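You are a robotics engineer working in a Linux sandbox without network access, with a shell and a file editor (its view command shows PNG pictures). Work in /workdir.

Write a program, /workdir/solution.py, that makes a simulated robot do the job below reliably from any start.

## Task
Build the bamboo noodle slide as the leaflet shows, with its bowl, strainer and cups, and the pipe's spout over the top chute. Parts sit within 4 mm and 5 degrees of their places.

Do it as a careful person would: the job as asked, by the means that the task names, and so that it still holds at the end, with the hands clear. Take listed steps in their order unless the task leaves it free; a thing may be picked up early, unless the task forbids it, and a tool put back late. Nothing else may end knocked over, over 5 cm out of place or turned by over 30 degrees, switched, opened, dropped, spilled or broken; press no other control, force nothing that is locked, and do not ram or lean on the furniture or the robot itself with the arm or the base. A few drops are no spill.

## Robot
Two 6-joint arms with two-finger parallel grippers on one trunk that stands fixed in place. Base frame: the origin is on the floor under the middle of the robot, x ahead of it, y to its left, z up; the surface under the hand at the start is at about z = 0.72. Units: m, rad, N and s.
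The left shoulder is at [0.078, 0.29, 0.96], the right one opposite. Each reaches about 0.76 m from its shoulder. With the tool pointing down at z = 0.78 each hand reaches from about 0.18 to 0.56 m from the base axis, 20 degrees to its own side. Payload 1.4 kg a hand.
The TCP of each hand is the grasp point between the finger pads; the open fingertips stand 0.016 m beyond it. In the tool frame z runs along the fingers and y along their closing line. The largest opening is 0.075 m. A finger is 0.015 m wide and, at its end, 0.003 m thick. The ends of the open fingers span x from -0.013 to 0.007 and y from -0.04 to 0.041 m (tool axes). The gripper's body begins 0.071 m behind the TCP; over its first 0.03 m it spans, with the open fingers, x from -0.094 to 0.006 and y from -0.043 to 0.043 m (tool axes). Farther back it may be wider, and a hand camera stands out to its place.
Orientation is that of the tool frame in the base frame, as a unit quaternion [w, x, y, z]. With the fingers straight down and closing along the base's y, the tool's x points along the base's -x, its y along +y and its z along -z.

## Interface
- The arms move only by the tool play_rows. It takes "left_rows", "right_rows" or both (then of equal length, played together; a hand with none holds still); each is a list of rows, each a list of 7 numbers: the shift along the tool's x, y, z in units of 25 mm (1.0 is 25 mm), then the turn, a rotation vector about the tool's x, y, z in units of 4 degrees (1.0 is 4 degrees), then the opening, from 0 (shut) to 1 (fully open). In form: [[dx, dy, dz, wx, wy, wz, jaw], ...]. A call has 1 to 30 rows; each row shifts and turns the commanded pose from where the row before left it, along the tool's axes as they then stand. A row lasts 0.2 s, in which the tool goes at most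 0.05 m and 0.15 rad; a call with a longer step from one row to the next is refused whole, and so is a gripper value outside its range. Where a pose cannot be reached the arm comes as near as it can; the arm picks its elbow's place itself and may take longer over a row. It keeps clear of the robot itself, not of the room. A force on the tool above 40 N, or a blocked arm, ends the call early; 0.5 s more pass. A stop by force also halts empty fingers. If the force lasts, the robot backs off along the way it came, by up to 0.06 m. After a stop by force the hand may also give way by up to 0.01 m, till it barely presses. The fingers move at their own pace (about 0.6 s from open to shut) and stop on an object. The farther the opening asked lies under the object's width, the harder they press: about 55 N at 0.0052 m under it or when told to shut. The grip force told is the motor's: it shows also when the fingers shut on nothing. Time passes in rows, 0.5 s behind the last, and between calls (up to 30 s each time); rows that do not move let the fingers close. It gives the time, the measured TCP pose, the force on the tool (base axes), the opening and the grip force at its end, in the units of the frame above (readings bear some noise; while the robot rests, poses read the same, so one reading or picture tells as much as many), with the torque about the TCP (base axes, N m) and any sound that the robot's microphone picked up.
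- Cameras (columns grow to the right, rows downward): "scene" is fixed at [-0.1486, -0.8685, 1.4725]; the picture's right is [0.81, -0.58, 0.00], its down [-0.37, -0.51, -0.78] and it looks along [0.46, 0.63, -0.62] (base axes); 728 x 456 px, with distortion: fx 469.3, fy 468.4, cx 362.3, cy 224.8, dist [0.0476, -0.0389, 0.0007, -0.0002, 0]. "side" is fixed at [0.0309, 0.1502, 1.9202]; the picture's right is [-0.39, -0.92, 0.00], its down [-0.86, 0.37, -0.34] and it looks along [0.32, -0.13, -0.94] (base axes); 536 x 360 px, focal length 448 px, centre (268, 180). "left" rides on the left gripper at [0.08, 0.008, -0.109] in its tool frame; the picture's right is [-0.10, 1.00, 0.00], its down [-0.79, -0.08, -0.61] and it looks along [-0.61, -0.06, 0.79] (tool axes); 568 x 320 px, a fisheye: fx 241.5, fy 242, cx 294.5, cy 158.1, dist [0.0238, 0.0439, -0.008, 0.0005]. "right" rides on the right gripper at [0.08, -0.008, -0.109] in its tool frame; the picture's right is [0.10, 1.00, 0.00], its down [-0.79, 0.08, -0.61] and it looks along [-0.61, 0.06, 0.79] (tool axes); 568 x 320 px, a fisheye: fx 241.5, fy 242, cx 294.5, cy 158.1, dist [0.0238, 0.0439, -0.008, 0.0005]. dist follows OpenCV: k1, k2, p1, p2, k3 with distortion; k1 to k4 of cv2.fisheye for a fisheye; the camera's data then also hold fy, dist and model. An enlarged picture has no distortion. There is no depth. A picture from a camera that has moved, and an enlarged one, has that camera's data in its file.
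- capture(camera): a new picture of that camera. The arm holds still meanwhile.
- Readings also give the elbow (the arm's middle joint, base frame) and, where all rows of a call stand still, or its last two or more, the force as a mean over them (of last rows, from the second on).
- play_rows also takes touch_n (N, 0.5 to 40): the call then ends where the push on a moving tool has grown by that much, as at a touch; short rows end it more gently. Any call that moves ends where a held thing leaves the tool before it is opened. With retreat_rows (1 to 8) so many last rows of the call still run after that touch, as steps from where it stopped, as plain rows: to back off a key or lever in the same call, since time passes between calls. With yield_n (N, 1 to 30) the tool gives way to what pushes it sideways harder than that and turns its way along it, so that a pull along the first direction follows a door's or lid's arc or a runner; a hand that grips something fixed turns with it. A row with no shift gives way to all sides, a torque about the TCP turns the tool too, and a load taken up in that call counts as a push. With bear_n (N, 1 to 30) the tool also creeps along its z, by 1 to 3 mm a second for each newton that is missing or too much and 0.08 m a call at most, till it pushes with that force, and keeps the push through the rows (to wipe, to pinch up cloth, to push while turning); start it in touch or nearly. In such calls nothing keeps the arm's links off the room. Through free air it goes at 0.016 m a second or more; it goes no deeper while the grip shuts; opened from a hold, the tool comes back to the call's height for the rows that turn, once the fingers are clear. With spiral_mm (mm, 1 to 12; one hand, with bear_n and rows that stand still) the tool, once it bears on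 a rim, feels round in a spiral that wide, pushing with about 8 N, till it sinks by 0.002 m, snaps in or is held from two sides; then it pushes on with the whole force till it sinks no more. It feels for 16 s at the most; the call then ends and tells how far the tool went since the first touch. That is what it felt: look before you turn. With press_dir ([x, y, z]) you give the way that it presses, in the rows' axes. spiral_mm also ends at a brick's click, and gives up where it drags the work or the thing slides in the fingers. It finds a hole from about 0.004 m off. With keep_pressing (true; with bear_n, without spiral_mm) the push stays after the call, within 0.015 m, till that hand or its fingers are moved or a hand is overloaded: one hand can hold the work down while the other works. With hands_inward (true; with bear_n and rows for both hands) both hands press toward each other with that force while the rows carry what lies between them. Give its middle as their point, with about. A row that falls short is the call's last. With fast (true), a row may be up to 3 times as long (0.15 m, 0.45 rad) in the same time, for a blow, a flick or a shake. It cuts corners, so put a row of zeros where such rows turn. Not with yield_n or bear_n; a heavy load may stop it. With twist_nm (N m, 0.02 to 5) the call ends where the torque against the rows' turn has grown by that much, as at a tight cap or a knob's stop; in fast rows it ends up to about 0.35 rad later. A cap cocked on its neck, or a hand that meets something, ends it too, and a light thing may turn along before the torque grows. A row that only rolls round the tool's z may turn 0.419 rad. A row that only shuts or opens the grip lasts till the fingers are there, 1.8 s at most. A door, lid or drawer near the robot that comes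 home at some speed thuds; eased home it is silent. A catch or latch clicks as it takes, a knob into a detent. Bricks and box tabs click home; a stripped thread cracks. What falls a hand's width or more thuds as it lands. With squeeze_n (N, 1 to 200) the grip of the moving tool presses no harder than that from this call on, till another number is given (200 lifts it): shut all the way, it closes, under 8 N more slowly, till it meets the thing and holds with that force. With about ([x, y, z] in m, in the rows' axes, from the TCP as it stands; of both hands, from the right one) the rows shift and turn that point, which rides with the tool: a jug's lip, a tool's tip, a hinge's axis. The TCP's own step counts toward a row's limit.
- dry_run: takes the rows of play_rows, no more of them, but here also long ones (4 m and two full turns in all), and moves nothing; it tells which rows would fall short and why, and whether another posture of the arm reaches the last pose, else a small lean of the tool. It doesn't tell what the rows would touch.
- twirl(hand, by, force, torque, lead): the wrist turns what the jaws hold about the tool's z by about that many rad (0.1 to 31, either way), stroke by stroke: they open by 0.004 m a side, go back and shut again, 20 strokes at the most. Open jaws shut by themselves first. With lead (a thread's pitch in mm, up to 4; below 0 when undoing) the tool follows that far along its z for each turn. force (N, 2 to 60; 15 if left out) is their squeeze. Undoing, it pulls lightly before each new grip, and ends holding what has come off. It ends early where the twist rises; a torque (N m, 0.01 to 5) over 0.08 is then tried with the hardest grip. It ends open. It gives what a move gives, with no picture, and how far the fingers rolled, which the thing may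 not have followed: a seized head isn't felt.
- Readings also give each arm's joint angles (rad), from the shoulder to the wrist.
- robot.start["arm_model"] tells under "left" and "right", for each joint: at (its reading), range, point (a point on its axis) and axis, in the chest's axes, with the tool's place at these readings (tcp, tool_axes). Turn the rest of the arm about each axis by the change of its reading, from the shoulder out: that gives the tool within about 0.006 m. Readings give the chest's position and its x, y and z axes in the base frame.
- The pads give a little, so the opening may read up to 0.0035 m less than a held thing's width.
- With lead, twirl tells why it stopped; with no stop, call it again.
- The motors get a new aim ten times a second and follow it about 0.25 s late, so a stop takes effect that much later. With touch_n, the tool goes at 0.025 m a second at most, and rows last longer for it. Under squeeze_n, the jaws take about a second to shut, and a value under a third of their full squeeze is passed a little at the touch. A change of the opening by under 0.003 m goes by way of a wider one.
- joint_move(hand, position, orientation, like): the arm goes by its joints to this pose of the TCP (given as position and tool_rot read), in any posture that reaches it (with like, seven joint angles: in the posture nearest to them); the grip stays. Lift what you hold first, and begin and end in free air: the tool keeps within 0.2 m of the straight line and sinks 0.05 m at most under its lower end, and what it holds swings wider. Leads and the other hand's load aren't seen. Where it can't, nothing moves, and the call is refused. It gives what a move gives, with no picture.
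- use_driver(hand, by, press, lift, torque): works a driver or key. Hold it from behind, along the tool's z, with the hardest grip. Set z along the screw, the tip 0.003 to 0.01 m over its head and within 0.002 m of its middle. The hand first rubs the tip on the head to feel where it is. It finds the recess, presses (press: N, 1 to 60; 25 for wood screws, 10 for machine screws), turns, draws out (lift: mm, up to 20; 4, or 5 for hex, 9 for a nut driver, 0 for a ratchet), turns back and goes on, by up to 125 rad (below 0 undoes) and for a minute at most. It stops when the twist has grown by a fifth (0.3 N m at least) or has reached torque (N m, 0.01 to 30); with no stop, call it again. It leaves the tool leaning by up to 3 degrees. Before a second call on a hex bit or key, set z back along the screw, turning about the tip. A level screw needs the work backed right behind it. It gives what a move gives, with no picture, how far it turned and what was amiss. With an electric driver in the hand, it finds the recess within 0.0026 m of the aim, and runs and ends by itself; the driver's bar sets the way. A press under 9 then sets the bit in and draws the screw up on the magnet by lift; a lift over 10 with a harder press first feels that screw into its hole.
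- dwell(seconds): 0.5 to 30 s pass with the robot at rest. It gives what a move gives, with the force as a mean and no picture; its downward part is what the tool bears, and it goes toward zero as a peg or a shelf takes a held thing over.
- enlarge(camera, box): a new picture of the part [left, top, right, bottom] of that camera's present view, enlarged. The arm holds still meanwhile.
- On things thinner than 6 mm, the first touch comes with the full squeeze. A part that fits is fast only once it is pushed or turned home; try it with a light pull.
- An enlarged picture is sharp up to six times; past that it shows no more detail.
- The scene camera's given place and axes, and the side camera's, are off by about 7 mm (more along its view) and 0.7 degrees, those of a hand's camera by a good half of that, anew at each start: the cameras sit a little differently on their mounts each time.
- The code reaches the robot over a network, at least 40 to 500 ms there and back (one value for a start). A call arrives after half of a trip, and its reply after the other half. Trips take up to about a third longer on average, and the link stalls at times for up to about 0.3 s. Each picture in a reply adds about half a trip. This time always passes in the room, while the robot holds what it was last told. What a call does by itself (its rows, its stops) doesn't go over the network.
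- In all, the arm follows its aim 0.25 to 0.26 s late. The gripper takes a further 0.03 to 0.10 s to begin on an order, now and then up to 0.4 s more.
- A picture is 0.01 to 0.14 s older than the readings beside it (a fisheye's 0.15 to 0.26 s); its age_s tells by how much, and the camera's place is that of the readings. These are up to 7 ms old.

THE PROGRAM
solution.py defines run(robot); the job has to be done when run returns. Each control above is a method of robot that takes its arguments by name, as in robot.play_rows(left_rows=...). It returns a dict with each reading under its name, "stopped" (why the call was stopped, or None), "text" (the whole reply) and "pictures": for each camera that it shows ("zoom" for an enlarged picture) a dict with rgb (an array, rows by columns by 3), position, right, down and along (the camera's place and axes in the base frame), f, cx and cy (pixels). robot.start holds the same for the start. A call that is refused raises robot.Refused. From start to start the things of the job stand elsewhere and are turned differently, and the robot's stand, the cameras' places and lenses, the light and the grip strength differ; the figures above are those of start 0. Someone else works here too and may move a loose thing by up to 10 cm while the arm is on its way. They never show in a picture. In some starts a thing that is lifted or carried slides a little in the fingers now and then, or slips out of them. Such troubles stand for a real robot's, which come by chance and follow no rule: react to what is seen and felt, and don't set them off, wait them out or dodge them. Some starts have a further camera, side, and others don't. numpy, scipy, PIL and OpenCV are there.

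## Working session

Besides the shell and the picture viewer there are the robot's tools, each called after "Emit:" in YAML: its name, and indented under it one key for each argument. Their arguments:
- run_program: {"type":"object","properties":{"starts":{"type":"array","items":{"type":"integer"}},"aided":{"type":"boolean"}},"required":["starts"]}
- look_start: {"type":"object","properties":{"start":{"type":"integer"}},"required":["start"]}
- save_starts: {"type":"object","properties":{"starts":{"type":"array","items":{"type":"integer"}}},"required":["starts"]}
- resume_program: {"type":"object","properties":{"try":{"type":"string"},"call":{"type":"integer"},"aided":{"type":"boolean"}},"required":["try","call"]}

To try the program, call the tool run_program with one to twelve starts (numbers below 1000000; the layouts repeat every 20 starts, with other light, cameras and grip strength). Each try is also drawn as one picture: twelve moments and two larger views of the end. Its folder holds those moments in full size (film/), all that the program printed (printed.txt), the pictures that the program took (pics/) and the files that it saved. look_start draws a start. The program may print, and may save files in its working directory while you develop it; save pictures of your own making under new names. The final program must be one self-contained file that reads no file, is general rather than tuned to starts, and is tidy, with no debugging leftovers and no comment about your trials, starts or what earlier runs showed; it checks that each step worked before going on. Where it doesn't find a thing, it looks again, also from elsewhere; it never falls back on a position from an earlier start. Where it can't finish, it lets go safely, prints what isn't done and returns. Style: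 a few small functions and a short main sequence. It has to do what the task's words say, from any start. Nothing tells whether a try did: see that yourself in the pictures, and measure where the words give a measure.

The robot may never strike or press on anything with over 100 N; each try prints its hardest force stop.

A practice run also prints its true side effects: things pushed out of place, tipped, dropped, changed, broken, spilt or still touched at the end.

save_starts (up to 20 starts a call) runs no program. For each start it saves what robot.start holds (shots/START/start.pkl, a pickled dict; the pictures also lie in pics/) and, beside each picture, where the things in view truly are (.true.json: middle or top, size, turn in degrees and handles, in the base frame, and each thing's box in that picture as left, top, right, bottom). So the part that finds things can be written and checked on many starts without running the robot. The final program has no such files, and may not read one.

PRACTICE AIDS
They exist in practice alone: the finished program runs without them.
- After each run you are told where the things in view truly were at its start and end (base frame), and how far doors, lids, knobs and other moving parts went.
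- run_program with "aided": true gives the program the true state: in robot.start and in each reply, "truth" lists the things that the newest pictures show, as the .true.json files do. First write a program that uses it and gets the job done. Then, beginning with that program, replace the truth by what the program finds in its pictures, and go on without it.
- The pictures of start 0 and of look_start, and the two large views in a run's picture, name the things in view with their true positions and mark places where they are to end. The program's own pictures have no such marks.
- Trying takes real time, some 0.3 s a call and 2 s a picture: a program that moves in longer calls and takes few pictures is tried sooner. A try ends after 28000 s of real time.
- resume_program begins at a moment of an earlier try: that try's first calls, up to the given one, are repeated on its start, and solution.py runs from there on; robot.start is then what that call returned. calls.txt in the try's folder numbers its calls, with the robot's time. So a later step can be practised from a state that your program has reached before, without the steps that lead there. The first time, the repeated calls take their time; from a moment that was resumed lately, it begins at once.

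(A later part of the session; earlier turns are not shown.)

```bash
cd /workdir; cat src/pa_survey.py src/pb_plan.py
```

```text
# ---------------------------------------------------------------- taking stock

def viewpoint(bench, arm, points, worth, floor, taken=()):
    """Joint angles from which the hand's camera shows the most of some points, unlike those already taken."""
    q = bench.dice.uniform((-0.9, -0.5, 0.7, -0.1, 0.9, -1.9), (1.3, 1.1, 2.2, 0.9, 2.25, 1.9), (2500, 6))
    q[:, 3] = np.pi - q[:, 1:4].sum(1)
    q = q[arm.slack(q) > 0.08]
    field = bench.view(arm.hand)
    field.blockers = [Solid(arm.mesh, arm.pose), arm.limbs()[-1]]
    sketch, cameras = Sketch(field, []), arm.base() @ forward(arm.hand, q) @ inv(arm.pose) @ field.pose
    seen = apply(inv(cameras), points)
    pixels = field.pixels(seen)
    shown = (field.shows(pixels, 20) & (sketch.face_at(pixels) < 0)) * np.minimum(0.3 / norm(seen, axis=-1), 1)
    score = shown @ worth / worth.sum()
    for other in taken:
        score *= np.minimum(norm((q - other) * [1.5, 1.5, 1.5, 1, 1, 0.5], axis=1), 1.2)
    order = np.argsort(-score)[:400]
    order = order[Room(bench, floor=floor).clearance(arm, q[order], arm.gap).min(1) > 0.03]
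    if not len(order):
        raise Setback(f"the {arm.hand} arm has no free place to look from")
    return q[order[0]], shown[order[0]]


def find_base(bench, name, view):
    """Looks for the base in one camera's view."""
    for _, pose in candidates(bench, [Scan(view)], "base"):
        bench.base.put(pose, spread_of(25, 0, 0, 4))
        if bench.learn(name, view, [bench.base]).get(bench.base, 0) > FOUND:
            bench.base.lost = False
            return


def glance(bench):
    """A view from each camera, fitted to the base, which is sought first if it is not where it was."""
    views = {name: bench.picture(name) for name in (*bench.fixed, *bench.arms)}
    for hand, arm in bench.arms.items():
        bench.learn(hand, views[hand], [arm])
    bench.base.lost = bench.base.lost or evidence(views.values(), bench.base, bench.known()[1:]) < GONE
    for name, view in views.items():
        if bench.base.lost:
            find_base(bench, name, view)
    for name, view in views.items():
        bench.learn(name, view, bench.known("base"))
    return list(views.values())


def survey(bench):
    """Shows the table to each hand's camera from a few places, which also tells the arms' errors."""
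    views, cells = [], table_grid(0.05, ((0.2, -0.7), (0.72, 0.56)))
    points = np.r_[cells, cloud_of(bench.known("base"), 0.06)]
    worth = np.r_[np.ones(len(cells)), np.full(len(points) - len(cells), 0.8)]
    for hand, arm in bench.arms.items():
        taken = [PARKED]
        for _ in range(4):
            q, shown = viewpoint(bench, arm, points, worth, ABOVE_ALL, taken)
            travel(bench, arm, q, ABOVE_ALL)
            views.append(bench.picture(hand))
            if bench.base.lost:
                find_base(bench, hand, views[-1])
            else:
                bench.learn(hand, views[-1], [bench.base])
            taken.append(q)
            worth[:len(cells)] *= 1 - 0.9 * shown[:len(cells)]
        park(bench, arm, ABOVE_ALL)
    return views


def missing(bench, views, thing):
    """Whether neither the views nor close-ups show a part where it was. Out of sight, it stays as it was thought to be."""
    share = evidence(views, thing, [other for other in bench.known() if other is not thing])
    if share < 0.4: note("stock", thing, share)
    if np.isnan(share) or share > (FOUND if thing.lost else GONE):
        return thing.lost and np.isnan(share)
    share = close_evidence(bench, thing)
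    note("closer", thing, share)
    return not share > FOUND


def take_stock(bench, covered=()):
    """Makes sure of where everything is. What is missing is sought from here, then with the arms parked, then from all round."""
    for effort in range(2 if bench.table is None else 0, 4):
        for arm in bench.arms.values() if effort else ():
            park(bench, arm, ABOVE_ALL)
        views = glance(bench)
        if effort > 1:
            views += survey(bench)
        if bench.base.lost:
            continue
        bench.table = bench.table or table_top([Scan(view) for view in views])
        for thing in bench.things:
            if thing.kind in WIDTHS and thing not in covered and (thing.carrier or not thing.lost):
                thing.lost = missing(bench, views, thing)
        for thing in bench.things:
            if thing.lost and (effort or (thing.kind in WIDTHS and not thing.carrier)):
                seek(bench, views, thing)
                note("sought", effort, thing, thing.lost or thing.pose[:3, 3])
        points = cloud_of(bench.known(), 0.015)
        bench.safe = bench.safe or Delaunay(points[points[:, 2] < TABLE + 0.008, :2])
        if not any(thing.lost for thing in bench.things if thing.kind in WIDTHS or effort == 2):
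            return
    if bench.base.lost:
        raise Setback("the base is not in sight")


# ---------------------------------------------------------------- choosing a hand and a grasp

WIDTHS = {"cup": 0.052, "bowl": 0.005, "strainer": 0.010, "chute": 0.046, "wall": 0.006, **dict.fromkeys(LENGTHS, 0.024)}
OPENINGS = {hold: max(width + 0.015, 0.024) for hold, width in WIDTHS.items()}
# Ranges of where along a part it is pinched and how deep between the pads (mm), and of the tool's tilt and roll (degrees).
PINCHES = {"cup": [(47, 47), (-3, -3), (-60, 30), (0, 0)], "bowl": [(35, 35), (3, 3), (-60, 30), (-8, -8)],
           "strainer": [(30, 30), (8, 10.5), (-60, 30), (-4, -4)], "chute": [(-100, 60), (1, 1), (-60, 30), (-19, 19)],
           "wall": [(-90, 50), (0, 0), (-55, 40), (22, 36)],
           **{kind: [(max(top - 110, 32), top - 7), (2, 12), (-90, 45), (0, 0)] for kind, top in LENGTHS.items()}}
LYING_PINCHES = {**PINCHES, "cup": [(25, 47), (-3, 6), (-110, 110), (0, 0)],
                 **{kind: [(12, top - 7), (6, 14), (-110, 110), (0, 0)] for kind, top in LENGTHS.items()}}
WALLS = {"bowl": 45.3, "strainer": 44.8}
BACK_OFF, LIFT = 0.065, 0.04
SPINS = turn(2, np.arange(24) * np.pi / 12)
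# Costs of moves.
EASY, FAIR, HARD, HOPELESS = 2.2, 6, 10, 25
Move = collections.namedtuple("Move", "cost arm thing hold grasp goal")


def cheapest(moves):
    return min(moves, key=lambda move: move.cost, default=Move(np.inf, *[None] * 5))


def hands_and_holds(bench, thing):
    """A part is held in the way of its kind. A chute may also be pinched by one wall, and a fallen one only so."""
    holds = [thing.kind] if thing.kind != "chute" else ["wall"] if lies(thing.pose) else ["chute", "wall"]
    return itertools.product(bench.arms.values(), holds)


@functools.cache
def surface_of(kind):
    return tree_of(MESHES[kind].cloud(0.002))


def pinches(kind, hold, poses, shares):
    """Tool frames in a part's frame, each from five numbers between 0 and 1, and how awkward each is."""
    low, high = np.transpose((LYING_PINCHES if lies(poses).all() else PINCHES)[hold])
    place, depth, tilt, roll = (low + shares[:, :4] * (high - low)).T
    yaw = np.pi * (np.round(shares[:, 4] * 3) if kind in ("chute", *WALLS) else 2 * shares[:, 4])
    costs = (tilt / 110) ** 2 + np.maximum(depth - 4, 0) / 12 + (kind == "chute") * ((place + 20) / 70) ** 2
    if hold == "wall":
        # The inner finger lies along a chord of the trough, from the rim to the fingertip.
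        side, chord = np.where(shares[:, 4] < 0.5, -1, 1), np.radians(roll)
        point = CHUTE_AXIS @ shift(place / 1000) @ turn(0, -side * chord) @ shift(0, side * (0.0115 + 0.0095 * np.cos(chord)))
        depth = 16 - 19 * np.sin(chord)
        costs += 1 + ((roll - 27) / 12) ** 2
    elif hold == "chute":
        # From the side, the fingers have to reach past the far rim, and to meet that first.
        point = CHUTE_AXIS @ shift(place / 1000) @ turn(0, np.radians(roll)) @ shift(0, -roll * np.abs(roll) / 460e3, -np.abs(roll) / 4.4e3)
        costs += (roll / 18) ** 2
    else:
        point = shift(0, WALLS.get(kind, 0) / 1000, place / 1000) @ turn(0, np.radians(roll))
    frames = point @ turn(2, yaw) @ turn(0, np.pi) @ turn(1, np.radians(tilt)) @ shift(0.002 - depth / 5000, 0, -depth / 1000)
    balls = np.concatenate([hand_balls(round(OPENINGS[hold] * 1000)), *(balls for link, balls in LIMB_BALLS if link == 5)])
    gaps = surface_of(kind).query(apply(frames, balls[:, :3]), distance_upper_bound=0.045)[0] - balls[:, 3]
    clear = (gaps > 0.003 + 0.04 * norm(balls[:, :3], axis=1)).all(1)
    if kind == "pipe":
        shut = hand_balls(round(WIDTHS[kind] * 1000))
        clear &= (surface_of("spout").query(apply(frames, shut[:, :3]), distance_upper_bound=0.045)[0] > shut[:, 3] + 0.006).all(1)
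    return frames, np.where(clear, costs, np.inf)


def rate(room, arm, hold, poses, grasps):
    """For each pose of a part and each grasp: the cost of coming in, holding and lifting, and the tool's frame."""
    tools = poses[:, None, None] @ (SPINS if hold in ROUND else SPINS[:1])[:, None] @ grasps
    q = arm.solve(np.array([tools @ shift(z=-BACK_OFF), tools @ shift(z=-0.4 * BACK_OFF), tools, shift(z=LIFT) @ tools]))
    slack, costs = arm.slack(q).min(0), np.full(tools.shape[:3], np.inf)
    q = q[:, slack > 0.01]
    comfort = np.concatenate([room.comfort(arm, q[:3], OPENINGS[hold]), room.comfort(arm, q[2:], WIDTHS[hold])]).min(0)
    costs[slack > 0.01] = np.maximum(comfort, 0.25) ** -2 + 60 * np.maximum(0.25 - comfort, 0)
    costs += (0.12 / np.clip(slack, 0.01, 0.4)) ** 2
    return costs.min(1), np.take_along_axis(tools, costs.argmin(1)[:, None, :, None, None], 1)[:, 0]


def good_grasps(bench, room, arm, kind, hold, poses, many):
    """Unlike grasps that suit a part at all these poses, and their costs: drawn by chance, then bettered step by step."""
    def judged(shares):
        frames, costs = pinches(kind, hold, poses, shares)
        clear = np.isfinite(costs)
        rated, tools = rate(room, arm, hold, poses, frames[clear])
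        frames[clear], costs[clear] = inv(poses[0]) @ tools[0], costs[clear] + rated.sum(0)
        return frames, costs

    count = 48 if many else 12
    drawn = 4 * count if kind in ROUND else 1500
    shares = np.clip(bench.dice.uniform(-0.1, 1.1, (drawn, 5)), 0, 1)
    frames, costs = judged(shares)
    keep = np.argsort(costs * bench.dice.uniform(1, count / 8, drawn))[:count]
    for size in 0.12, 0.08, 0.05, 0.03:
        if EASY < costs[keep].min() < np.inf:
            steps = bench.dice.normal(0, size, (drawn // 6 // count + 3, count, 5))
            shares = np.clip([shares[keep], *(shares[keep] + steps)], 0, 1).reshape(-1, 5)
            frames, costs = judged(shares)
            keep = costs.reshape(-1, count).argmin(0) * count + np.arange(count)
    keep = keep[costs[keep] <= max(costs[keep].min(), HOPELESS)]
    return frames[keep], costs[keep]


def free_spots(bench, room, thing):
    """Poses on open parts of the table: upright, and lying too for a thing that lies."""
    spots = []
    for way in resting_ways(thing.kind)[:None if lies(thing.pose) else 1]:
        places = bench.dice.uniform(bench.safe.min_bound, bench.safe.max_bound, (3000, 2))
        poses = shift(*places.T, TABLE) @ turn(2, bench.dice.uniform(0, 2 * np.pi, 3000)) @ way
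        points = apply(poses, thing.mesh.cloud(0.025))
        inside = (bench.safe.find_simplex(points[..., :2]) >= 0) | (points[..., 2] > TABLE + 0.02)
        poses, points = poses[inside.all(1)], points[inside.all(1)]
        spots += list(poses[room.free(points).min(1) > 0.035][:40 if thing.kind in ROUND else 400])
    return np.reshape(spots, (-1, 4, 4))


def wariness(bench, arm, thing, count):
    """Extra costs for some grasps of a thing with which this hand has failed, so that it is tried in another way."""
    return bench.mishaps[arm, thing] * bench.dice.uniform(1, 1.6, count)


def legs(bench, room, thing, pose, spots):
    """For each spot, the easiest move of a thing between a pose and that spot."""
    moves, many = [], lies(thing.pose) or thing.kind not in ROUND
    for arm, hold in hands_and_holds(bench, thing):
        grasps, costs = good_grasps(bench, room, arm, thing.kind, hold, pose[None], many)
        totals = rate(room, arm, hold, spots, grasps)[0] + costs + wariness(bench, arm, thing, len(costs))
        moves.append([Move(total.min(), arm, thing, hold, grasps[total.argmin()], spot) for total, spot in zip(totals, spots)])
    return [cheapest(options) for options in zip(*moves)]


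def direct_move(bench, thing, goal):
    room, moves = Room(bench, [thing]), []
    for arm, hold in hands_and_holds(bench, thing):
        grasps, costs = good_grasps(bench, room, arm, thing.kind, hold, np.array([thing.pose, goal]), lies(thing.pose))
        costs += wariness(bench, arm, thing, len(costs))
        moves += [Move(cost, arm, thing, hold, grasp, None) for grasp, cost in zip(grasps, costs)]
    return cheapest(moves)


def staging_move(bench, thing, goal):
    """The easiest move of a thing to a spot from which it can go on to its goal, or else to one that both hands reach well.

    Its cost is that of the moves that follow too."""
    room, moves = Room(bench, [thing]), []
    spots = free_spots(bench, room, thing)
    for first, second in zip(*(legs(bench, room, thing, pose, spots) for pose in (thing.pose, goal))):
        before, after = (norm(pose[:2, 3] - (0.3, 0)) for pose in (thing.pose, first.goal))
        moves.append(first._replace(cost=first.cost + 2 + min(second.cost, FAIR + 20 * after if after < before - 0.1 else np.inf)))
    return cheapest(moves)


def taking_cost(bench, thing, without=()):
    room = Room(bench, [thing, *without])
    return min(good_grasps(bench, room, arm, thing.kind, hold, thing.pose[None], True)[1].min()
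               for arm, hold in hands_and_holds(bench, thing))


def clearing_move(bench, thing, loose):
    """A move that takes a loose neighbour out of the way, if such make a thing hard to take."""
    def distance(pose):
        return norm(pose[..., :2, 3] - thing.pose[:2, 3], axis=-1)

    near = [other for other in loose if 0 < distance(other.pose) < 0.15]
    if taking_cost(bench, thing) < max(FAIR, taking_cost(bench, thing, near) + 2):
        return None
    for other in sorted(near, key=lambda other: min(taking_cost(bench, thing, [other]), HOPELESS) + 20 * distance(other.pose)):
        room = Room(bench, [other])
        spots = free_spots(bench, room, other)
        move = cheapest(legs(bench, room, other, other.pose, spots[distance(spots) > 0.17]))
        if move.cost < FAIR:
            return move


def best_move(bench, things, goal, loose):
    """The next move towards getting one of some things to a goal: straight there, to a spot, or of a thing that is in the way."""
    move = cheapest(direct_move(bench, thing, goal) for thing in things)
    if move.cost > FAIR:
        move = cheapest([move, *(staging_move(bench, thing, goal) for thing in things)])
    if move.cost > HARD:
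        move = next(filter(None, (clearing_move(bench, thing, loose) for thing in things)), move)
    return move
```

```bash
cd /workdir; cat src/pc_hand.py src/pd_job.py
```

```text
# ---------------------------------------------------------------- picking and placing

# How far a part sinks into its seat from where it may first touch it, and how far aside it may then be.
DEPTHS = {"cup": 0.005, "bowl": 0.005, "strainer": 0.008, "chute": 0.0115, **dict.fromkeys(LENGTHS, 0.016)}
AIMS = {"cup": 0.0014, "bowl": 0.0012, "strainer": 0.002, "chute": 0.002, **dict.fromkeys(LENGTHS, 0.002)}
# How much farther the hand is sent, to press it home; the strainer is let go just above the bowl's rim.
PRESSES = {"cup": 0.002, "bowl": 0.002, "strainer": -0.002, "chute": 0.003, **dict.fromkeys(LENGTHS, 0.003)}
IN_HAND = {hold: np.r_[np.full(3, 0.002), np.radians([5, 4, 8] if width < 0.02 else [2, 4, 3])] for hold, width in WIDTHS.items()}
NUDGE = spread_of(1, 0, 0, 0.25)
EMPTY = 0.0015


def misfit(thing, goal):
    """A thing's shift and turn from a goal; a round thing's turn about its own axis does not count."""
    off = inv(goal) @ thing.pose
    return unframe(off @ turn(2, -yaw_of(off)) if thing.kind in ROUND else off)


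def aside(thing, goal):
    """How far a thing's feet are beside their places."""
    feet = np.outer(CHUTE_FEET if thing.kind == "chute" else [0], X) / 1000
    return norm((apply(thing.pose, feet) - apply(goal, feet))[:, :2], axis=1).max()


def sits(thing, goal, high=0.003):
    """Whether a thing is in its place, and all the way down."""
    off, points = misfit(thing, goal), thing.mesh.cloud(0.01)
    return aside(thing, goal) < 0.004 and norm(off[3:]) < np.radians(3.5) and (apply(frame(off), points) - points)[:, 2].max() < high


def look(bench, arm, thing, landmarks=(), sure=lambda: True):
    """Learns from the hand's camera, and from others unless that makes sure. Gives whether the thing and a landmark show."""
    def shown(shares):
        return shares[thing] > FOUND and max((shares[landmark] for landmark in landmarks), default=1) > FOUND

    things = [*landmarks, thing]
    shares = bench.study({arm.hand: bench.picture(arm.hand)}, things)
    if not (shown(shares) and sure()):
        closer = bench.study(bench.close_ups(thing, arm.hand), things)
        shares = {one: max(shares[one], closer[one]) for one in things}
    if thing.kind == "pipe":
        find_spout(bench, thing)
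    return shown(shares)


def sight(bench, arm, thing):
    """Finds a part that is to be taken in the hand's camera, where it was or close by."""
    view = bench.picture(arm.hand)
    for spread in np.zeros(6), spread_of(10, 0, 0, 5):
        thing.loosen(spread)
        if bench.learn(arm.hand, view, [thing]).get(thing, 0) > FOUND:
            return thing.kind == "pipe" and find_spout(bench, thing)
    thing.lost = True
    raise Setback(f"the {thing.kind} is not where it was")


def ways_held(bench, arm):
    """How the part may sit in the tool's frame, and how unlikely that is: as before, as taken, slid down, or otherwise."""
    held, spread = inv(arm.pose) @ arm.held.pose, IN_HAND[arm.hold]
    yield held, 0
    yield arm.taken @ turn(2, yaw_of(inv(arm.taken) @ held) * (arm.held.kind in ROUND)), 0
    for way in 0.008, 0.016, 0.024:
        yield shift(*-way * arm.pose[2, :3] * [1, 0, 1]) @ held, 0.04
    for slide in bench.dice.normal(0, [2, 1, 2, 1, 2.5, 1], (30, 6)):
        yield frame(slide * spread) @ held, 0.03 + 0.012 * norm(slide)


def find_in_hand(bench, arm, landmarks=()):
    """Finds how the part sits between the fingers, where it may have slid."""
    thing, tries = arm.held, []
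    views = {arm.hand: bench.picture(arm.hand), **bench.close_ups(thing, arm.hand)}
    shares = bench.study(views, landmarks) if landmarks else {}
    before = inv(arm.pose) @ thing.pose
    for held, doubt in ways_held(bench, arm):
        with bench.belief.supposing():
            thing.put(arm.pose @ held, IN_HAND[arm.hold], arm)
            found = [share for name, view in views.items() for share in bench.learn(name, view, [thing]).values()]
        tries.append((np.mean(found or 0) - doubt, held))
        if len(tries) >= 5 and max(score for score, _ in tries) > max(0.6 - 0.02 * len(tries), 0.38):
            break
    thing.put(arm.pose @ max(tries, key=lambda one: one[0])[1], IN_HAND[arm.hold], arm)
    note("in hand", thing, len(views), len(tries), *(round(t[0], 2) for t in tries[:5]), max(t[0] for t in tries))
    if min(bench.study(views, [thing])[thing], max(shares.values(), default=1)) <= FOUND:
        raise Setback(f"the {thing.kind} or the base does not show where it should be")
    note("slid", unframe(inv(arm.pose) @ thing.pose @ inv(before)))
    if thing.kind == "pipe":
        find_spout(bench, thing)


def pick(bench, arm, thing, hold, grasp):
    arm.reset(arm.command)
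    arm.hold = hold
    arm.opening, width = OPENINGS[arm.hold], WIDTHS[arm.hold]
    travel(bench, arm, arm.solve(thing.pose @ grasp @ shift(z=-BACK_OFF)))
    for tries in range(4):
        sight(bench, arm, thing)
        near = thing.pose @ grasp @ shift(z=-0.028)
        if tries == 3 or (tries and norm((inv(near) @ arm.pose)[:2, 3]) < 0.003):
            break
        arm.run_up(near, -near[:3, 2])
    arm.glide(thing.pose @ grasp)
    note("at grasp", unframe(inv(thing.pose @ grasp) @ arm.pose))
    arm.grip(0)
    if not 0.75 * width - 0.002 < arm.gap < width + 0.007:
        thing.lost = True
        raise Setback(f"the {thing.kind} was not caught")
    arm.held, arm.origin, arm.taken = thing, thing.pose, inv(arm.pose) @ thing.pose
    thing.put(thing.pose, IN_HAND[arm.hold], arm)
    note("gap", arm.gap)
    arm.glide(shift(z=LIFT) @ arm.pose, 0.005)
    find_in_hand(bench, arm)


def tool_for(arm, goal, height):
    """The tool's frame that has the held part this high over a goal."""
    return shift(z=height) @ goal @ inv(arm.held.pose) @ arm.pose


def carry(bench, arm, goals):
    """Takes the held part over the easiest of some goals, and gives that one. A round part's frame is turned to match it."""
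    thing, grasp = arm.held, inv(arm.held.pose) @ arm.pose
    costs, tools = rate(Room(bench), arm, arm.hold, shift(z=0.006) @ goals, grasp[None])
    if not (costs < 2 * HOPELESS).any():
        raise Setback(f"the {thing.kind} sits badly in the hand")
    goal, tool = goals[costs.argmin()], tools[costs.argmin(), 0]
    thing.offset = thing.offset @ turn(2, -yaw_of(inv(goal) @ tool @ inv(grasp)))
    travel(bench, arm, arm.solve(tool_for(arm, goal, LIFT)))
    return goal


def withdraw(arm, opening):
    arm.grip(opening)
    poses = arm.pose @ shift(z=np.linspace(0, -BACK_OFF, 9))
    arm.glide(poses[np.cumprod(arm.slack(arm.solve(poses[1:])) > -0.02).sum()], 0.008)


def release(arm, goal, carrier=None):
    thing, arm.held = arm.held, None
    thing.put(goal @ turn(2, yaw_of(inv(goal) @ thing.pose)), spread_of(2, 2, 2, 2), carrier)
    withdraw(arm, OPENINGS[arm.hold])


def set_down(bench, arm, goals):
    """Puts the held part on the table, to be taken anew."""
    thing, goal = arm.held, carry(bench, arm, goals)
    with contextlib.suppress(Setback):
        find_in_hand(bench, arm)
    arm.run_up(tool_for(arm, goal, 0.014), Z)
    look(bench, arm, thing)
    arm.glide(tool_for(arm, goal, -0.003), 0.003)
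    note("set", thing, misfit(thing, goal), arm.force)
    if thing.pose[2, 3] > goal[2, 3] + 0.008:
        raise Setback(f"the {thing.kind} does not come down to the table")
    release(arm, goal)
    if not look(bench, arm, thing):
        thing.lost = True
        raise Setback(f"the {thing.kind} did not stay where it was put")
    note("released", thing, misfit(thing, goal))


def aim(bench, arm, seat):
    """Holds the part just over its seat, by what the cameras show. Gives the shift that makes up for the arm's steady error."""
    thing, trim, sag = arm.held, np.eye(4), 0
    for tries in range(6):
        height = DEPTHS[seat.kind] + (0.008 if tries else 0.011)
        arm.run_up(tool_for(arm, seat.pose @ trim, height + sag), Z)
        if not look(bench, arm, thing, bench.landmarks()):
            find_in_hand(bench, arm, bench.landmarks())
        off = misfit(thing, seat.pose)
        note("ran up", thing, off, trim[:2, 3] * 1e3)
        trim[:2, 3], sag = np.clip(trim[:2, 3] - 0.4 * off[:2], -0.003, 0.003), np.clip(sag + 0.7 * (height - off[2]), 0, 0.008)
        if aside(thing, seat.pose) < AIMS[seat.kind] * (1 + tries / 6) and norm(off[3:]) < np.radians(1.5):
            break
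    return trim


def stir(arm, goal, height):
    """Works a part that has caught on an edge into its seat: presses it down lightly and leads it round in circles."""
    angles, radii = np.arange(30) * np.pi / 4, 0.007 * np.sin(np.linspace(0.2, np.pi, 30))
    arm.follow(arm.reach(shift(radii * np.cos(angles), radii * np.sin(angles)) @ tool_for(arm, goal, height)), press=1.5)


def lower(bench, arm, seat, trim):
    """Sinks the part into its seat. Gives whether it is home."""
    thing, depth, press = arm.held, DEPTHS[seat.kind], PRESSES[seat.kind]

    def home():
        return sits(thing, seat.pose, 0.003 + max(-2 * press, 0))

    first = max(depth - 0.008, -press) if press > 0 else -press
    arm.glide(tool_for(arm, seat.pose @ trim, first), 0.0025)
    note("lowered", thing, misfit(thing, seat.pose), arm.force)
    if press > 0 and misfit(thing, seat.pose)[2] > max(first + 0.003, 0.002):
        stir(arm, seat.pose, depth - 0.003)
        note("stirred", thing, misfit(thing, seat.pose), arm.force)
    if misfit(thing, seat.pose)[2] > max(-press, 0) + 0.001:
        arm.glide(tool_for(arm, seat.pose, -press), 0.003)
        note("pressed", thing, misfit(thing, seat.pose), arm.force)
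    thing.loosen(IN_HAND[arm.hold] / 2)
    bench.base.loosen(NUDGE)
    look(bench, arm, thing, bench.landmarks(), sure=home)
    note("seen down", thing, misfit(thing, seat.pose))
    return home()


def insert(bench, arm, seat):
    """Puts the held part into its seat."""
    thing = arm.held
    carry(bench, arm, seat.pose[None])
    for _ in range(4):
        arm.reset(arm.command)
        bench.base.loosen(NUDGE)
        find_in_hand(bench, arm, bench.landmarks())
        if lower(bench, arm, seat, aim(bench, arm, seat)):
            break
        arm.glide(shift(z=DEPTHS[seat.kind] + 0.018 - misfit(thing, seat.pose)[2]) @ arm.pose, 0.004)
    else:
        raise Setback(f"the {seat.kind} does not go into its seat")
    release(arm, seat.pose, bench.base)
    if not look(bench, arm, thing, bench.landmarks(), sure=lambda: sits(thing, seat.pose, 0.002)) or not sits(thing, seat.pose):
        raise Setback(f"the {seat.kind} does not sit right")
    note("released", thing, misfit(thing, seat.pose))
    seat.checked = True
    if seat.kind in LENGTHS:
        thing.put(seat.pose @ turn(2, yaw_of(inv(seat.pose) @ thing.pose)), spread_of(0.3, 0.2, 0.2, 1), bench.base)


# ---------------------------------------------------------------- the job

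class Seat:
    """Where a part belongs on the base; the cover is the seat of what rests on that part."""

    def __init__(self, bench, kind, name, offset, cover=None):
        self.bench, self.kind, self.name, self.offset, self.cover = bench, kind, name, offset, cover
        self.checked = False

    @property
    def pose(self):
        return self.bench.base.pose @ self.offset

    @property
    def thing(self):
        """The part that is in the seat, or nearly."""
        return next((thing for thing in self.bench.known(self.kind) if norm(misfit(thing, self.pose)[:3]) < 0.03), None)

    @property
    def filled(self):
        """Once a part has been checked from close by, later views from afar are allowed more error."""
        return not self.bench.base.lost and self.thing is not None and sits(self.thing, self.pose, 0.005 if self.checked else 0.003)

    @property
    def covered(self):
        return self.cover is not None and self.cover.filled


def leaflet_steps(bench):
    """The seats, in the leaflet's order."""
    deck = DECKS["base"][2]
    bowl = spot(RINGS["bowl"][0], deck)
    strainer = Seat(bench, "strainer", "the strainer", bowl @ shift(z=STRAINER_SEAT))
    seats = [Seat(bench, "cup", "a cup", spot(xy, deck)) for xy in RINGS["cup"]]
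    seats += [Seat(bench, "bowl", "the bowl", bowl, strainer), strainer]
    for colour in "red", "yellow", "blue":
        a, b = np.array(SOCKETS[colour])
        offset = spot((a + b) / 2, deck + LENGTHS[colour]) @ turn(2, np.arctan2(*(b - a)[::-1])) @ spot((-np.mean(CHUTE_FEET), 0))
        chute = Seat(bench, "chute", f"the chute on the {colour} posts", offset)
        seats += [*(Seat(bench, colour, f"a {colour} post", spot(xy, deck), chute) for xy in (a, b)), chute]
    return [*seats, Seat(bench, "pipe", "the pipe", spot(SOCKETS["pipe"][0], deck))]


def fill(bench, seats, seat):
    """Takes a part to a seat, or makes a move that prepares for it."""
    placed = [other.thing for other in seats]
    loose = [thing for thing in bench.known() if thing.kind in WIDTHS and thing not in placed]
    things = [seat.thing] if seat.thing else [thing for thing in loose if thing.kind == seat.kind]
    move = best_move(bench, things, shift(z=max(-2 * PRESSES[seat.kind], 0)) @ seat.pose, loose)
    if move.cost > HOPELESS:
        raise Setback(f"no hand can bring {seat.name}")
    note("move", move.thing, move.arm.hand, move.cost, move.hold, unframe(move.grasp), move.goal is None)
    for arm in bench.arms.values():
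        if arm is not move.arm:
            park(bench, arm)
    try:
        pick(bench, move.arm, move.thing, move.hold, move.grasp)
        if move.goal is None:
            insert(bench, move.arm, seat)
        else:
            set_down(bench, move.arm, move.goal[None])
    except Setback:
        bench.mishaps[move.arm, move.thing] += not move.thing.lost
        raise


def empty_hands(bench):
    """Sets down what a hand still holds, and takes note of what it has lost."""
    for arm in bench.arms.values():
        thing = arm.held
        if thing and arm.opening == 0:
            arm.grip(0)
        if thing and arm.gap > EMPTY:
            with contextlib.suppress(Setback):
                arm.glide(shift(z=0.025) @ arm.pose, 0.004)
            spots = free_spots(bench, Room(bench), thing)
            try:
                set_down(bench, arm, spots)
            finally:
                if arm.held:
                    set_down(bench, arm, arm.origin[None])
        elif thing:
            arm.held, thing.lost = None, True
            thing.put(arm.origin, ROUGH)
        if arm.opening == 0:
            withdraw(arm, min(arm.gap + 0.018, FULL_GAP))


def check_spout(bench, pipe):
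    """Measures the turn of the pipe in its seat, from closer by if need be. If the spout is not there, it is sought all round."""
    if find_spout(bench, pipe):
        return
    for arm in bench.arms.values():
        spout = apply(pipe.pose, MESHES["spout"].cloud(0.02))
        travel(bench, arm, viewpoint(bench, arm, spout, np.ones(len(spout)), ABOVE_ALL)[0], ABOVE_ALL)
        found = find_spout(bench, pipe)
        if not found:
            pipe.put(with_spout_found(bench, [bench.picture(arm.hand)], pipe.pose), NUDGE, bench.base)
            found = find_spout(bench, pipe)
        park(bench, arm, ABOVE_ALL)
        if found:
            return
    raise Setback("the spout's turn cannot be seen")


def inspect(bench, seats):
    """Looks the finished slide over, with the hands clear of it."""
    for arm in bench.arms.values():
        park(bench, arm)
    points, pipe = cloud_of([seat.thing for seat in seats], 0.03)[1:], seats[-1].thing
    things = {seat: seat.thing for seat in seats if not seat.covered}
    for thing in things.values():
        thing.loosen(spread_of(1, 1, 0.7, 0.7))
    views = {name: bench.picture(name, points) for name in bench.cameras}
    bench.study(views, [*bench.landmarks(), *(thing for thing in things.values() if thing is not pipe)])
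    for seat, thing in things.items():
        if not seat.filled:
            thing.loosen(spread_of(2, 2, 1.5, 1.5))
            bench.study(bench.close_ups(thing), [bench.base, thing])
        thing.lost = missing(bench, views.values(), thing)
    check_spout(bench, pipe)
    for seat, thing in things.items():
        note("final", thing, thing.lost, misfit(thing, seat.pose))
        if not seat.filled:
            raise Setback(f"{seat.name} is out of place")


def build(bench, seats):
    """Takes stock and works on the first seat that is not filled, again and again, till all are or one will not be."""
    moves, setbacks, seat = collections.Counter(), collections.Counter(), None
    while moves[seat] < 16 and setbacks[seat] < 6:
        try:
            empty_hands(bench)
            take_stock(bench, [seat.thing for seat in seats if seat.covered])
            seat = next((seat for seat in seats if not seat.filled), None)
            if seat is None:
                return inspect(bench, seats)
            moves[seat] += 1
            fill(bench, seats, seat)
        except Setback as reason:
            print("Setback:", reason)
            note("SETBACK", reason)
            setbacks[seat] += 1


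def main(robot):
    bench = Bench(robot)
    seats = leaflet_steps(bench)
    with contextlib.suppress(Setback):
        for arm in bench.arms.values():
            arm.travel([arm.joints() - [0, 0.25, 0, 0, 0, 0], PARKED])
    build(bench, seats)
    with contextlib.suppress(Setback):
        empty_hands(bench)
        for arm in bench.arms.values():
            park(bench, arm)
    missing = [seat.name for seat in seats if not seat.filled]
    print("Not in place: " + ", ".join(missing) if missing else "The slide is built.")
```

```bash
cd /workdir; for r in runs/017_*; do echo $r; grep -E "strainer" $r/notes.txt | grep -E "ran up|seen down|released|final" | tail -5 | cut -c1-110; done; sleep 120; cat /tmp/f11.txt /tmp/f7.txt
```

```text
runs/017_start102
127 299s ran up strainer [-0.1 -1.1 18.1 | -0.2 -0.2 -0.0] [0. 0.]
129 302s seen down strainer [0.1 -0.8 1.6 | -0.3 -0.2 0.0]
132 307s released strainer [-0.2 -1.6 -0.0 | -0.2 -0.2 -0.0]
runs/017_start104
135 341s ran up strainer [-0.6 0.2 18.7 | -0.1 0.1 -0.0] [0. 0.]
138 346s seen down strainer [0.1 -2.3 0.7 | -0.0 -0.1 0.0]
141 352s released strainer [-0.2 -1.3 -1.0 | 0.4 0.1 -0.0]
602 1272s final strainer False [0.7 -2.4 0.2 | -0.1 0.1 -0.0]
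runs/017_start105
157 352s ran up strainer [-1.3 -0.2 18.7 | 0.0 0.2 -0.0] [0. 0.]
159 354s seen down strainer [-1.1 -0.3 2.7 | 0.1 0.4 -0.0]
162 358s released strainer [-0.6 -0.6 -0.5 | 0.2 0.2 0.0]
557 990s final strainer False [-1.0 -0.7 0.3 | -0.2 0.1 0.0]
runs/017_start107
139 276s ran up strainer [-0.9 -1.1 17.4 | -0.3 -0.2 0.0] [0. 0.]
141 278s seen down strainer [-0.7 -0.7 2.1 | -0.3 -0.3 0.0]
144 282s released strainer [-0.7 -0.9 0.3 | 0.1 -0.1 0.0]
runs/017_start110
168 353s ran up strainer [-0.2 -2.8 15.7 | -0.6 -0.2 -0.0] [0. 0.]
170 356s ran up strainer [0.6 2.1 16.6 | 0.3 -0.2 -0.0] [0.1 1.1]
172 358s seen down strainer [0.3 0.9 2.6 | 0.1 0.1 -0.0]
175 363s released strainer [0.5 -0.4 -0.1 | 0.0 0.0 0.0]
555 885s final strainer False [0.4 -1.1 -0.2 | 0.1 -0.1 -0.0]
runs/017_start111
136 302s ran up strainer [1.1 2.8 14.8 | 0.0 -0.1 -0.0] [-0.1  1.7]
138 305s ran up strainer [-0.0 0.6 15.5 | 0.1 -0.2 -0.0] [-0.508  0.579]
140 308s seen down strainer [0.0 0.9 1.7 | 0.7 -0.0 -0.0]
143 313s released strainer [-0.0 -0.8 1.0 | -0.2 -0.2 -0.0]
680 1096s final strainer False [0.1 -0.2 0.3 | 0.1 0.1 0.0]
runs/017_start112
139 286s ran up strainer [-0.1 -1.7 17.5 | -0.1 -0.2 0.0] [0. 0.]
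141 289s seen down strainer [0.2 -0.3 2.3 | -0.1 -0.1 0.0]
144 293s released strainer [0.5 -0.5 0.6 | 0.0 0.2 0.0]
564 913s final strainer False [0.1 0.2 0.7 | -0.2 -0.0 -0.0]
runs/017_start113
136 293s ran up strainer [-0.0 -3.1 13.7 | -0.6 -0.1 -0.0] [ 0.681 -0.447]
138 296s ran up strainer [-0.1 -0.6 14.2 | -0.3 0.0 0.0] [0.695 0.81 ]
140 299s seen down strainer [-0.1 -0.4 2.9 | -0.2 -0.2 -0.0]
143 303s released strainer [-0.1 -0.3 0.2 | 0.1 0.2 -0.0]
642 1003s final strainer False [-1.2 0.4 0.2 | -0.2 -0.0 0.0]
runs/017_start115
193 366s ran up strainer [0.3 1.3 16.4 | 0.2 0.3 0.0] [0. 0.]
195 369s seen down strainer [1.5 0.1 3.2 | -0.3 -0.1 0.0]
198 373s released strainer [-2.0 0.3 -0.6 | -0.7 0.2 0.0]
558 888s final strainer False [-2.6 1.8 0.2 | -0.3 0.1 -0.0]
runs/017_start117
210 438s ran up strainer [-2.4 1.1 19.2 | 0.2 0.3 0.0] [0. 0.]
212 441s ran up strainer [-0.2 -0.0 15.9 | -0.0 0.1 -0.0] [ 0.969 -0.444]
214 443s seen down strainer [-0.2 -0.1 2.1 | -0.3 -0.1 0.0]
217 447s released strainer [-0.1 -0.7 -0.4 | 0.3 -0.0 0.0]
runs/017_start118
158 338s ran up strainer [0.5 -1.8 15.3 | -0.4 -0.3 -0.0] [0. 0.]
160 341s seen down strainer [0.4 -1.9 0.1 | -0.3 -0.3 -0.0]
163 345s released strainer [1.2 -1.9 -0.3 | 0.0 -0.5 0.0]
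684 1117s final strainer False [-0.1 -2.6 0.1 | -0.2 -0.1 0.0]
runs/017_start119
140 306s ran up strainer [-0.6 -0.2 18.8 | -0.1 -0.1 0.0] [0. 0.]
142 309s seen down strainer [-0.7 -0.6 2.5 | 0.4 -0.1 0.0]
145 314s released strainer [-0.7 -0.8 -0.7 | -0.2 -0.1 -0.0]
495 870s final strainer False [-0.4 -1.4 0.0 | -0.3 -0.0 0.0]
```

```bash
cd /workdir; grep -hE "(seen down|released|final) chute" runs/017_*/notes.txt | cut -d' ' -f3- | cut -c1-80 | column -c 200 | head -50; sleep 60; cat /tmp/f11.txt /tmp/f7.txt
```

```text
The slide is built.
11 sim 631 calls 194 pics 304 wall 175 []
The slide is built.
7 sim 631 calls 192 pics 292 wall 162 [('TOUCH', 'right', 'chute', np.float64(-0.0))]bash: column: command not found
```

```bash
cd /workdir; grep -hE "(seen down|released|final) chute" runs/017_*/notes.txt | cut -d' ' -f3- | sed 's/chute//; s/False//' | paste - - - | cut -c1-190 | head -40; grep -v " see " /tmp/f7/notes.txt | grep -E "move|SETB" | cut -c1-120; sed -n 1,200p dev/fake.py | grep -n "TOUCH" -B12 -A3
```

```text
seen down  [0.1 0.8 -1.1 | 0.1 -0.1 -0.1]	released  [0.3 0.1 -1.0 | 0.4 -0.1 -0.0]	seen down  [-0.3 -0.6 1.6 | -0.2 -0.4 0.3]
released  [0.0 0.2 -0.6 | -0.2 0.2 0.0]	released  [-0.2 -0.2 -0.1 | 0.1 -0.2 -0.1]	seen down  [-0.1 1.3 -1.1 | 0.3 -0.5 -0.1]
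released  [0.2 0.1 -0.7 | -0.2 -0.3 -0.0]	seen down  [-0.2 -0.9 -0.5 | -0.3 -0.1 -0.1]	released  [0.0 0.2 -1.2 | 0.1 -0.1 -0.1]
seen down  [0.9 0.9 -0.8 | 0.0 -0.0 -0.2]	released  [0.2 0.2 -0.6 | 0.0 0.0 -0.6]	final   [1.1 0.4 -0.9 | 0.2 0.1 -0.1]
final   [0.1 -0.8 -0.8 | -0.2 -0.2 0.1]	final   [-0.0 0.5 -1.0 | -0.1 0.1 -0.4]	seen down  [1.3 0.7 -2.3 | 0.3 -0.2 -0.1]
released  [0.1 0.1 -0.4 | 0.1 -0.2 -0.1]	seen down  [-1.2 0.6 -1.2 | 0.3 0.2 -0.3]	released  [0.2 -0.4 -0.2 | -0.0 -0.4 -0.1]
seen down  [-1.4 0.0 -0.1 | -0.7 0.4 0.2]	released  [-0.0 -0.2 -0.6 | -0.6 -0.1 0.1]	final   [-0.5 -0.2 -0.1 | 0.2 -0.4 -0.4]
final   [0.6 -0.4 -1.0 | -0.1 -0.0 0.0]	final   [-0.2 0.2 -0.8 | -0.1 -0.0 -0.1]	seen down  [1.7 -0.1 0.7 | -0.1 -0.3 -0.0]
released  [-0.2 -0.4 0.0 | -0.1 -0.0 -0.1]	seen down  [0.4 2.6 -0.9 | 0.3 0.2 0.1]	released  [0.8 1.4 -0.6 | -0.1 -0.2 -0.1]
seen down  [0.3 -0.7 -1.4 | 0.3 -0.2 -0.1]	released  [-0.1 -0.6 -0.6 | 0.1 -0.3 -0.0]	seen down  [-1.0 -0.4 -0.7 | -0.0 -0.0 -0.2]
released  [-0.0 0.8 -1.8 | 0.1 -0.1 0.0]	released  [-1.1 0.6 0.4 | -0.8 0.1 -0.1]	seen down  [0.7 -0.8 0.7 | -0.6 -0.1 -0.3]
released  [0.4 0.1 -0.4 | 0.1 -0.1 -0.3]	final   [0.6 -0.4 -0.9 | 0.2 0.0 -0.1]	final   [0.1 -0.5 -0.9 | -0.2 -0.1 0.1]
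final   [0.4 -0.1 -0.7 | -0.0 0.1 -0.1]	seen down  [1.0 0.3 0.6 | -0.1 -0.4 0.0]	released  [-0.1 -0.1 -0.1 | -0.2 -0.1 0.1]
seen down  [-0.2 -0.4 0.9 | -0.1 -0.1 -0.1]	released  [0.0 0.8 -0.3 | -0.2 0.1 -0.3]	seen down  [0.7 -0.6 0.6 | -0.4 0.1 -0.2]
released  [0.2 -0.2 -1.1 | 0.0 -0.1 -0.5]	final   [0.7 0.4 -0.6 | 0.2 -0.2 -0.1]	final   [0.3 -0.3 -0.8 | -0.2 -0.0 -0.2]
final   [-0.6 -0.2 -0.6 | 0.1 -0.1 -0.1]	seen down  [1.0 -0.7 -0.9 | -0.1 -0.0 -0.2]	released  [0.0 -0.7 -0.3 | 0.2 -0.2 -0.1]
seen down  [-0.6 0.4 -0.6 | -0.1 0.1 0.2]	released  [0.1 0.7 -1.0 | -0.1 -0.2 0.2]	released  [0.2 -1.0 0.1 | 0.6 -0.0 -0.5]
seen down  [1.9 1.3 -0.4 | -0.0 -0.6 0.3]	released  [0.1 0.9 -1.2 | -0.2 -0.0 -0.1]	final   [1.1 -0.7 -0.8 | 0.0 0.0 -0.1]
final   [0.0 0.4 -1.0 | -0.0 0.0 0.1]	final   [0.6 0.0 -1.0 | -0.0 0.1 -0.2]	seen down  [0.5 0.3 -1.2 | 0.0 -0.1 -0.1]
released  [0.3 0.1 -1.3 | 0.1 -0.0 0.1]	seen down  [-2.7 0.1 1.7 | -0.5 0.5 -0.2]	seen down  [-2.0 -0.6 2.0 | -0.9 0.5 -0.1]
seen down  [-1.2 -0.8 1.7 | -1.0 0.4 -0.1]	released  [0.4 1.1 -1.0 | -0.1 -0.0 -0.2]	released  [-0.0 0.2 0.0 | -0.0 -0.5 -0.5]
seen down  [-1.8 4.5 -0.2 | 1.0 0.4 0.0]	seen down  [-2.3 4.7 -0.3 | 1.2 0.4 0.1]	seen down  [-1.9 2.8 -0.7 | 0.8 0.4 0.2]
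released  [-0.1 0.3 -1.1 | -0.3 0.4 -0.0]	final   [0.8 -0.0 -1.0 | 0.1 -0.0 0.0]	final   [0.7 -0.4 -1.0 | -0.2 -0.0 -0.0]
final   [-0.3 0.7 -1.2 | -0.2 0.1 -0.0]	seen down  [1.0 -0.5 -1.4 | -1.4 0.2 -0.0]	released  [1.9 0.5 -0.8 | 0.1 0.2 -0.1]
seen down  [-0.0 5.9 4.7 | 0.3 5.6 -1.6]	seen down  [1.5 0.4 0.4 | 0.6 -0.9 0.1]	released  [0.4 0.7 -0.7 | 0.2 -0.3 -0.0]
seen down  [-2.0 -1.2 -0.5 | -0.7 0.5 0.0]	released  [0.6 0.1 -1.3 | -0.1 -0.0 0.1]	final   [0.2 0.2 -0.6 | -0.2 -0.1 0.1]
final   [0.4 -0.1 -1.2 | 0.2 0.0 0.2]	final   [-0.0 0.0 -1.0 | -0.2 -0.1 0.2]	seen down  [0.6 -0.3 -0.1 | -0.2 -0.0 -0.1]
released  [0.7 -0.6 0.8 | 0.3 -0.3 -0.1]	seen down  [-2.6 -0.0 -0.4 | -0.4 0.3 -0.2]	released  [-0.1 -0.1 -0.6 | -0.1 0.2 -0.1]
seen down  [-1.0 3.1 -2.9 | -0.7 0.6 0.7]	released  [0.4 -0.6 0.1 | 0.2 0.2 -0.6]	seen down  [0.2 -1.4 -0.1 | -0.1 -0.3 -0.3]
released  [-0.1 -1.3 -0.3 | 0.1 -0.3 -0.1]	seen down  [0.9 0.9 -0.1 | -0.4 -0.0 -0.0]	released  [1.8 0.1 -0.7 | -0.2 -0.0 -0.2]
seen down  [1.2 -0.7 0.4 | -0.4 -0.9 -0.3]	released  [0.2 -0.4 -0.6 | -0.3 -0.4 -0.5]	final   [0.5 -0.7 -1.0 | 0.1 0.1 -0.2]
final   [0.3 -0.3 -1.0 | -0.2 -0.1 -0.1]	final   [-0.0 -0.2 -1.1 | -0.1 0.1 -0.0]	seen down  [-0.9 0.8 -1.1 | 0.2 0.0 0.2]
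released  [0.3 0.3 -0.9 | 0.3 -0.1 0.1]	seen down  [-1.0 -0.4 -0.8 | 0.1 -0.0 0.1]	released  [0.1 -0.4 -1.5 | 0.0 -0.0 -0.1]
seen down  [2.8 2.6 -0.2 | 0.5 0.0 -0.1]	released  [-0.2 0.2 -0.0 | -0.1 -0.2 -0.2]	final   [0.4 -0.3 -1.1 | -0.1 0.1 -0.0]
final   [0.0 -0.5 -1.1 | -0.2 -0.1 0.2]	final   [0.1 0.6 -1.2 | -0.1 0.1 -0.2]	
29 64s move cup left 1.46 cup [-2.6 -1.6 44.5 | 45.7 -163.8 4.1] True
55 94s move cup right 1.59 cup [0.1 0.2 43.0 | -75.9 117.4 30.8] True
82 131s move bowl right 1.43 bowl [-33.5 31.2 37.9 | -66.5 159.2 -8.5] True
109 166s move strainer right 2.85 strainer [-10.5 -44.3 40.4 | -22.4 -172.5 -7.3] True
136 200s move red left 1.73 red [-1.5 3.0 39.4 | 77.5 123.9 -26.2] True
162 237s move red right 1.96 red [-0.8 -0.9 39.4 | -72.3 161.9 1.9] True
188 273s move chute left 2.14 chute [-14.3 0.2 45.4 | 4.4 140.1 9.5] True
217 310s move yellow right 1.89 yellow [-4.5 -0.6 77.8 | -9.8 137.5 3.8] True
248 351s move yellow right 1.97 yellow [-3.4 1.8 88.4 | 32.9 128.4 -14.7] True
278 388s move chute right 2.32 chute [1.7 -0.3 43.2 | 153.0 -5.8 -72.3] True
310 420s move blue right 2.76 blue [-3.0 2.3 137.0 | 36.5 106.2 -25.1] True
342 457s move blue right 3.19 blue [-1.4 8.4 144.8 | 88.9 104.8 -40.4] True
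371 495s move chute left 3.49 wall [-45.7 -17.6 41.9 | 20.7 126.0 36.1] True
401 534s move pipe right 5.99 pipe [0.1 0.0 140.1 | 171.5 0.0 54.6] False
440 572s move pipe left 2.2 pipe [-5.1 -2.4 171.3 | -23.1 104.5 17.3] True
42-            d=r[:6]*ROW_UNITS; assert norm(d[:3])<=.05 and norm(d[3:])<=.15
43-            a['cmd']=a['cmd']@frame(d); a['c']=inverse(h,a['cmd']); assert (a['c']>JOINT_LOW).all() and (a['c']<JOINT_HIGH).all(),a['c']
44-            own=weight_torques(h,a["q"],MASSES); load=0 if a['held'] is None else weight_torques(h,a['q'],[(5,apply(a['held'][1],MESHES[a['held'][0][0]].centre).mean(0),PAYLOADS[a['held'][0][0]])]); c=a['c']+SOFTNESS*(.032*own+load)
45-            dd=a["dead"]*s.rng.uniform(.9,1.1,6)*(FRICTION[0]+FRICTION[1]*abs(own)); q=np.where((c-a['q']>dd[0]+.002)|(a['q']-c>dd[1]+.002),np.clip(a['q'],c-dd[0],c+dd[1]),a['q']); a['link']=np.clip(a['link'],q-BACKLASH,q+BACKLASH); m=np.exp(-abs(q-a['q']).max()/.2); a['play']=m*a['play']+np.sqrt(1-m*m)*s.rng.normal(0,.6,6)*PLAY; a['q']=q
46-            s.jaws(h,r[6]*.075); F=s.frames(h)
47-            if a['held'] is not None: a['held'][0][1]=F[5]@a['held'][1]
48-            G=[*LIMB_BALLS,(5,hand_balls(round(a['gap']*1e3)))]; C=np.concatenate([apply(F[l],b[:,:3]) for l,b in G]); R=np.concatenate([b[:,3] for l,b in G])
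49-            for p in s.parts:
50-                if a['held'] is None or p is not a['held'][0]:
51-                    near=C[norm(C-p[1][:3,3],axis=1)<.4]
52-                    if len(near): worst=min(worst,((TREES[p[0]].query(apply(inv(p[1]),C),distance_upper_bound=.05)[0]-R).min(),p[0]))
53-            worst=min(worst,((C[:,2]-R).min()-TABLE,'table'))
54:        if worst[0]<0.0005: s.events.append(('TOUCH',h,worst[1],round(worst[0]*1e3,1)))
55-        return s.reply()
56-    def joint_move(s,hand,position,orientation,like):
57-        T=shift(*position); T[:3,:3]=Rotation.from_quat(np.roll(orientation,-1)).as_matrix(); s.A[hand]['cmd']=T; return s.reply()
```

```bash
cd /workdir; sed -i 's/AIMS = {"cup": 0.0014, "bowl": 0.0012, "strainer": 0.002,/AIMS = {"cup": 0.0014, "bowl": 0.0012, "strainer": 0.0015,/' src/pc_hand.py; dev/build.sh dev/rec.py; rm -rf __pycache__; rm -rf /tmp/src_018; cp -r src /tmp/src_018; df -h /workdir | tail -1; du -sh runs
```

```text
1929 solution.py
/dev/vda        252G   13G   69G  16% /
9.4G	runs
```

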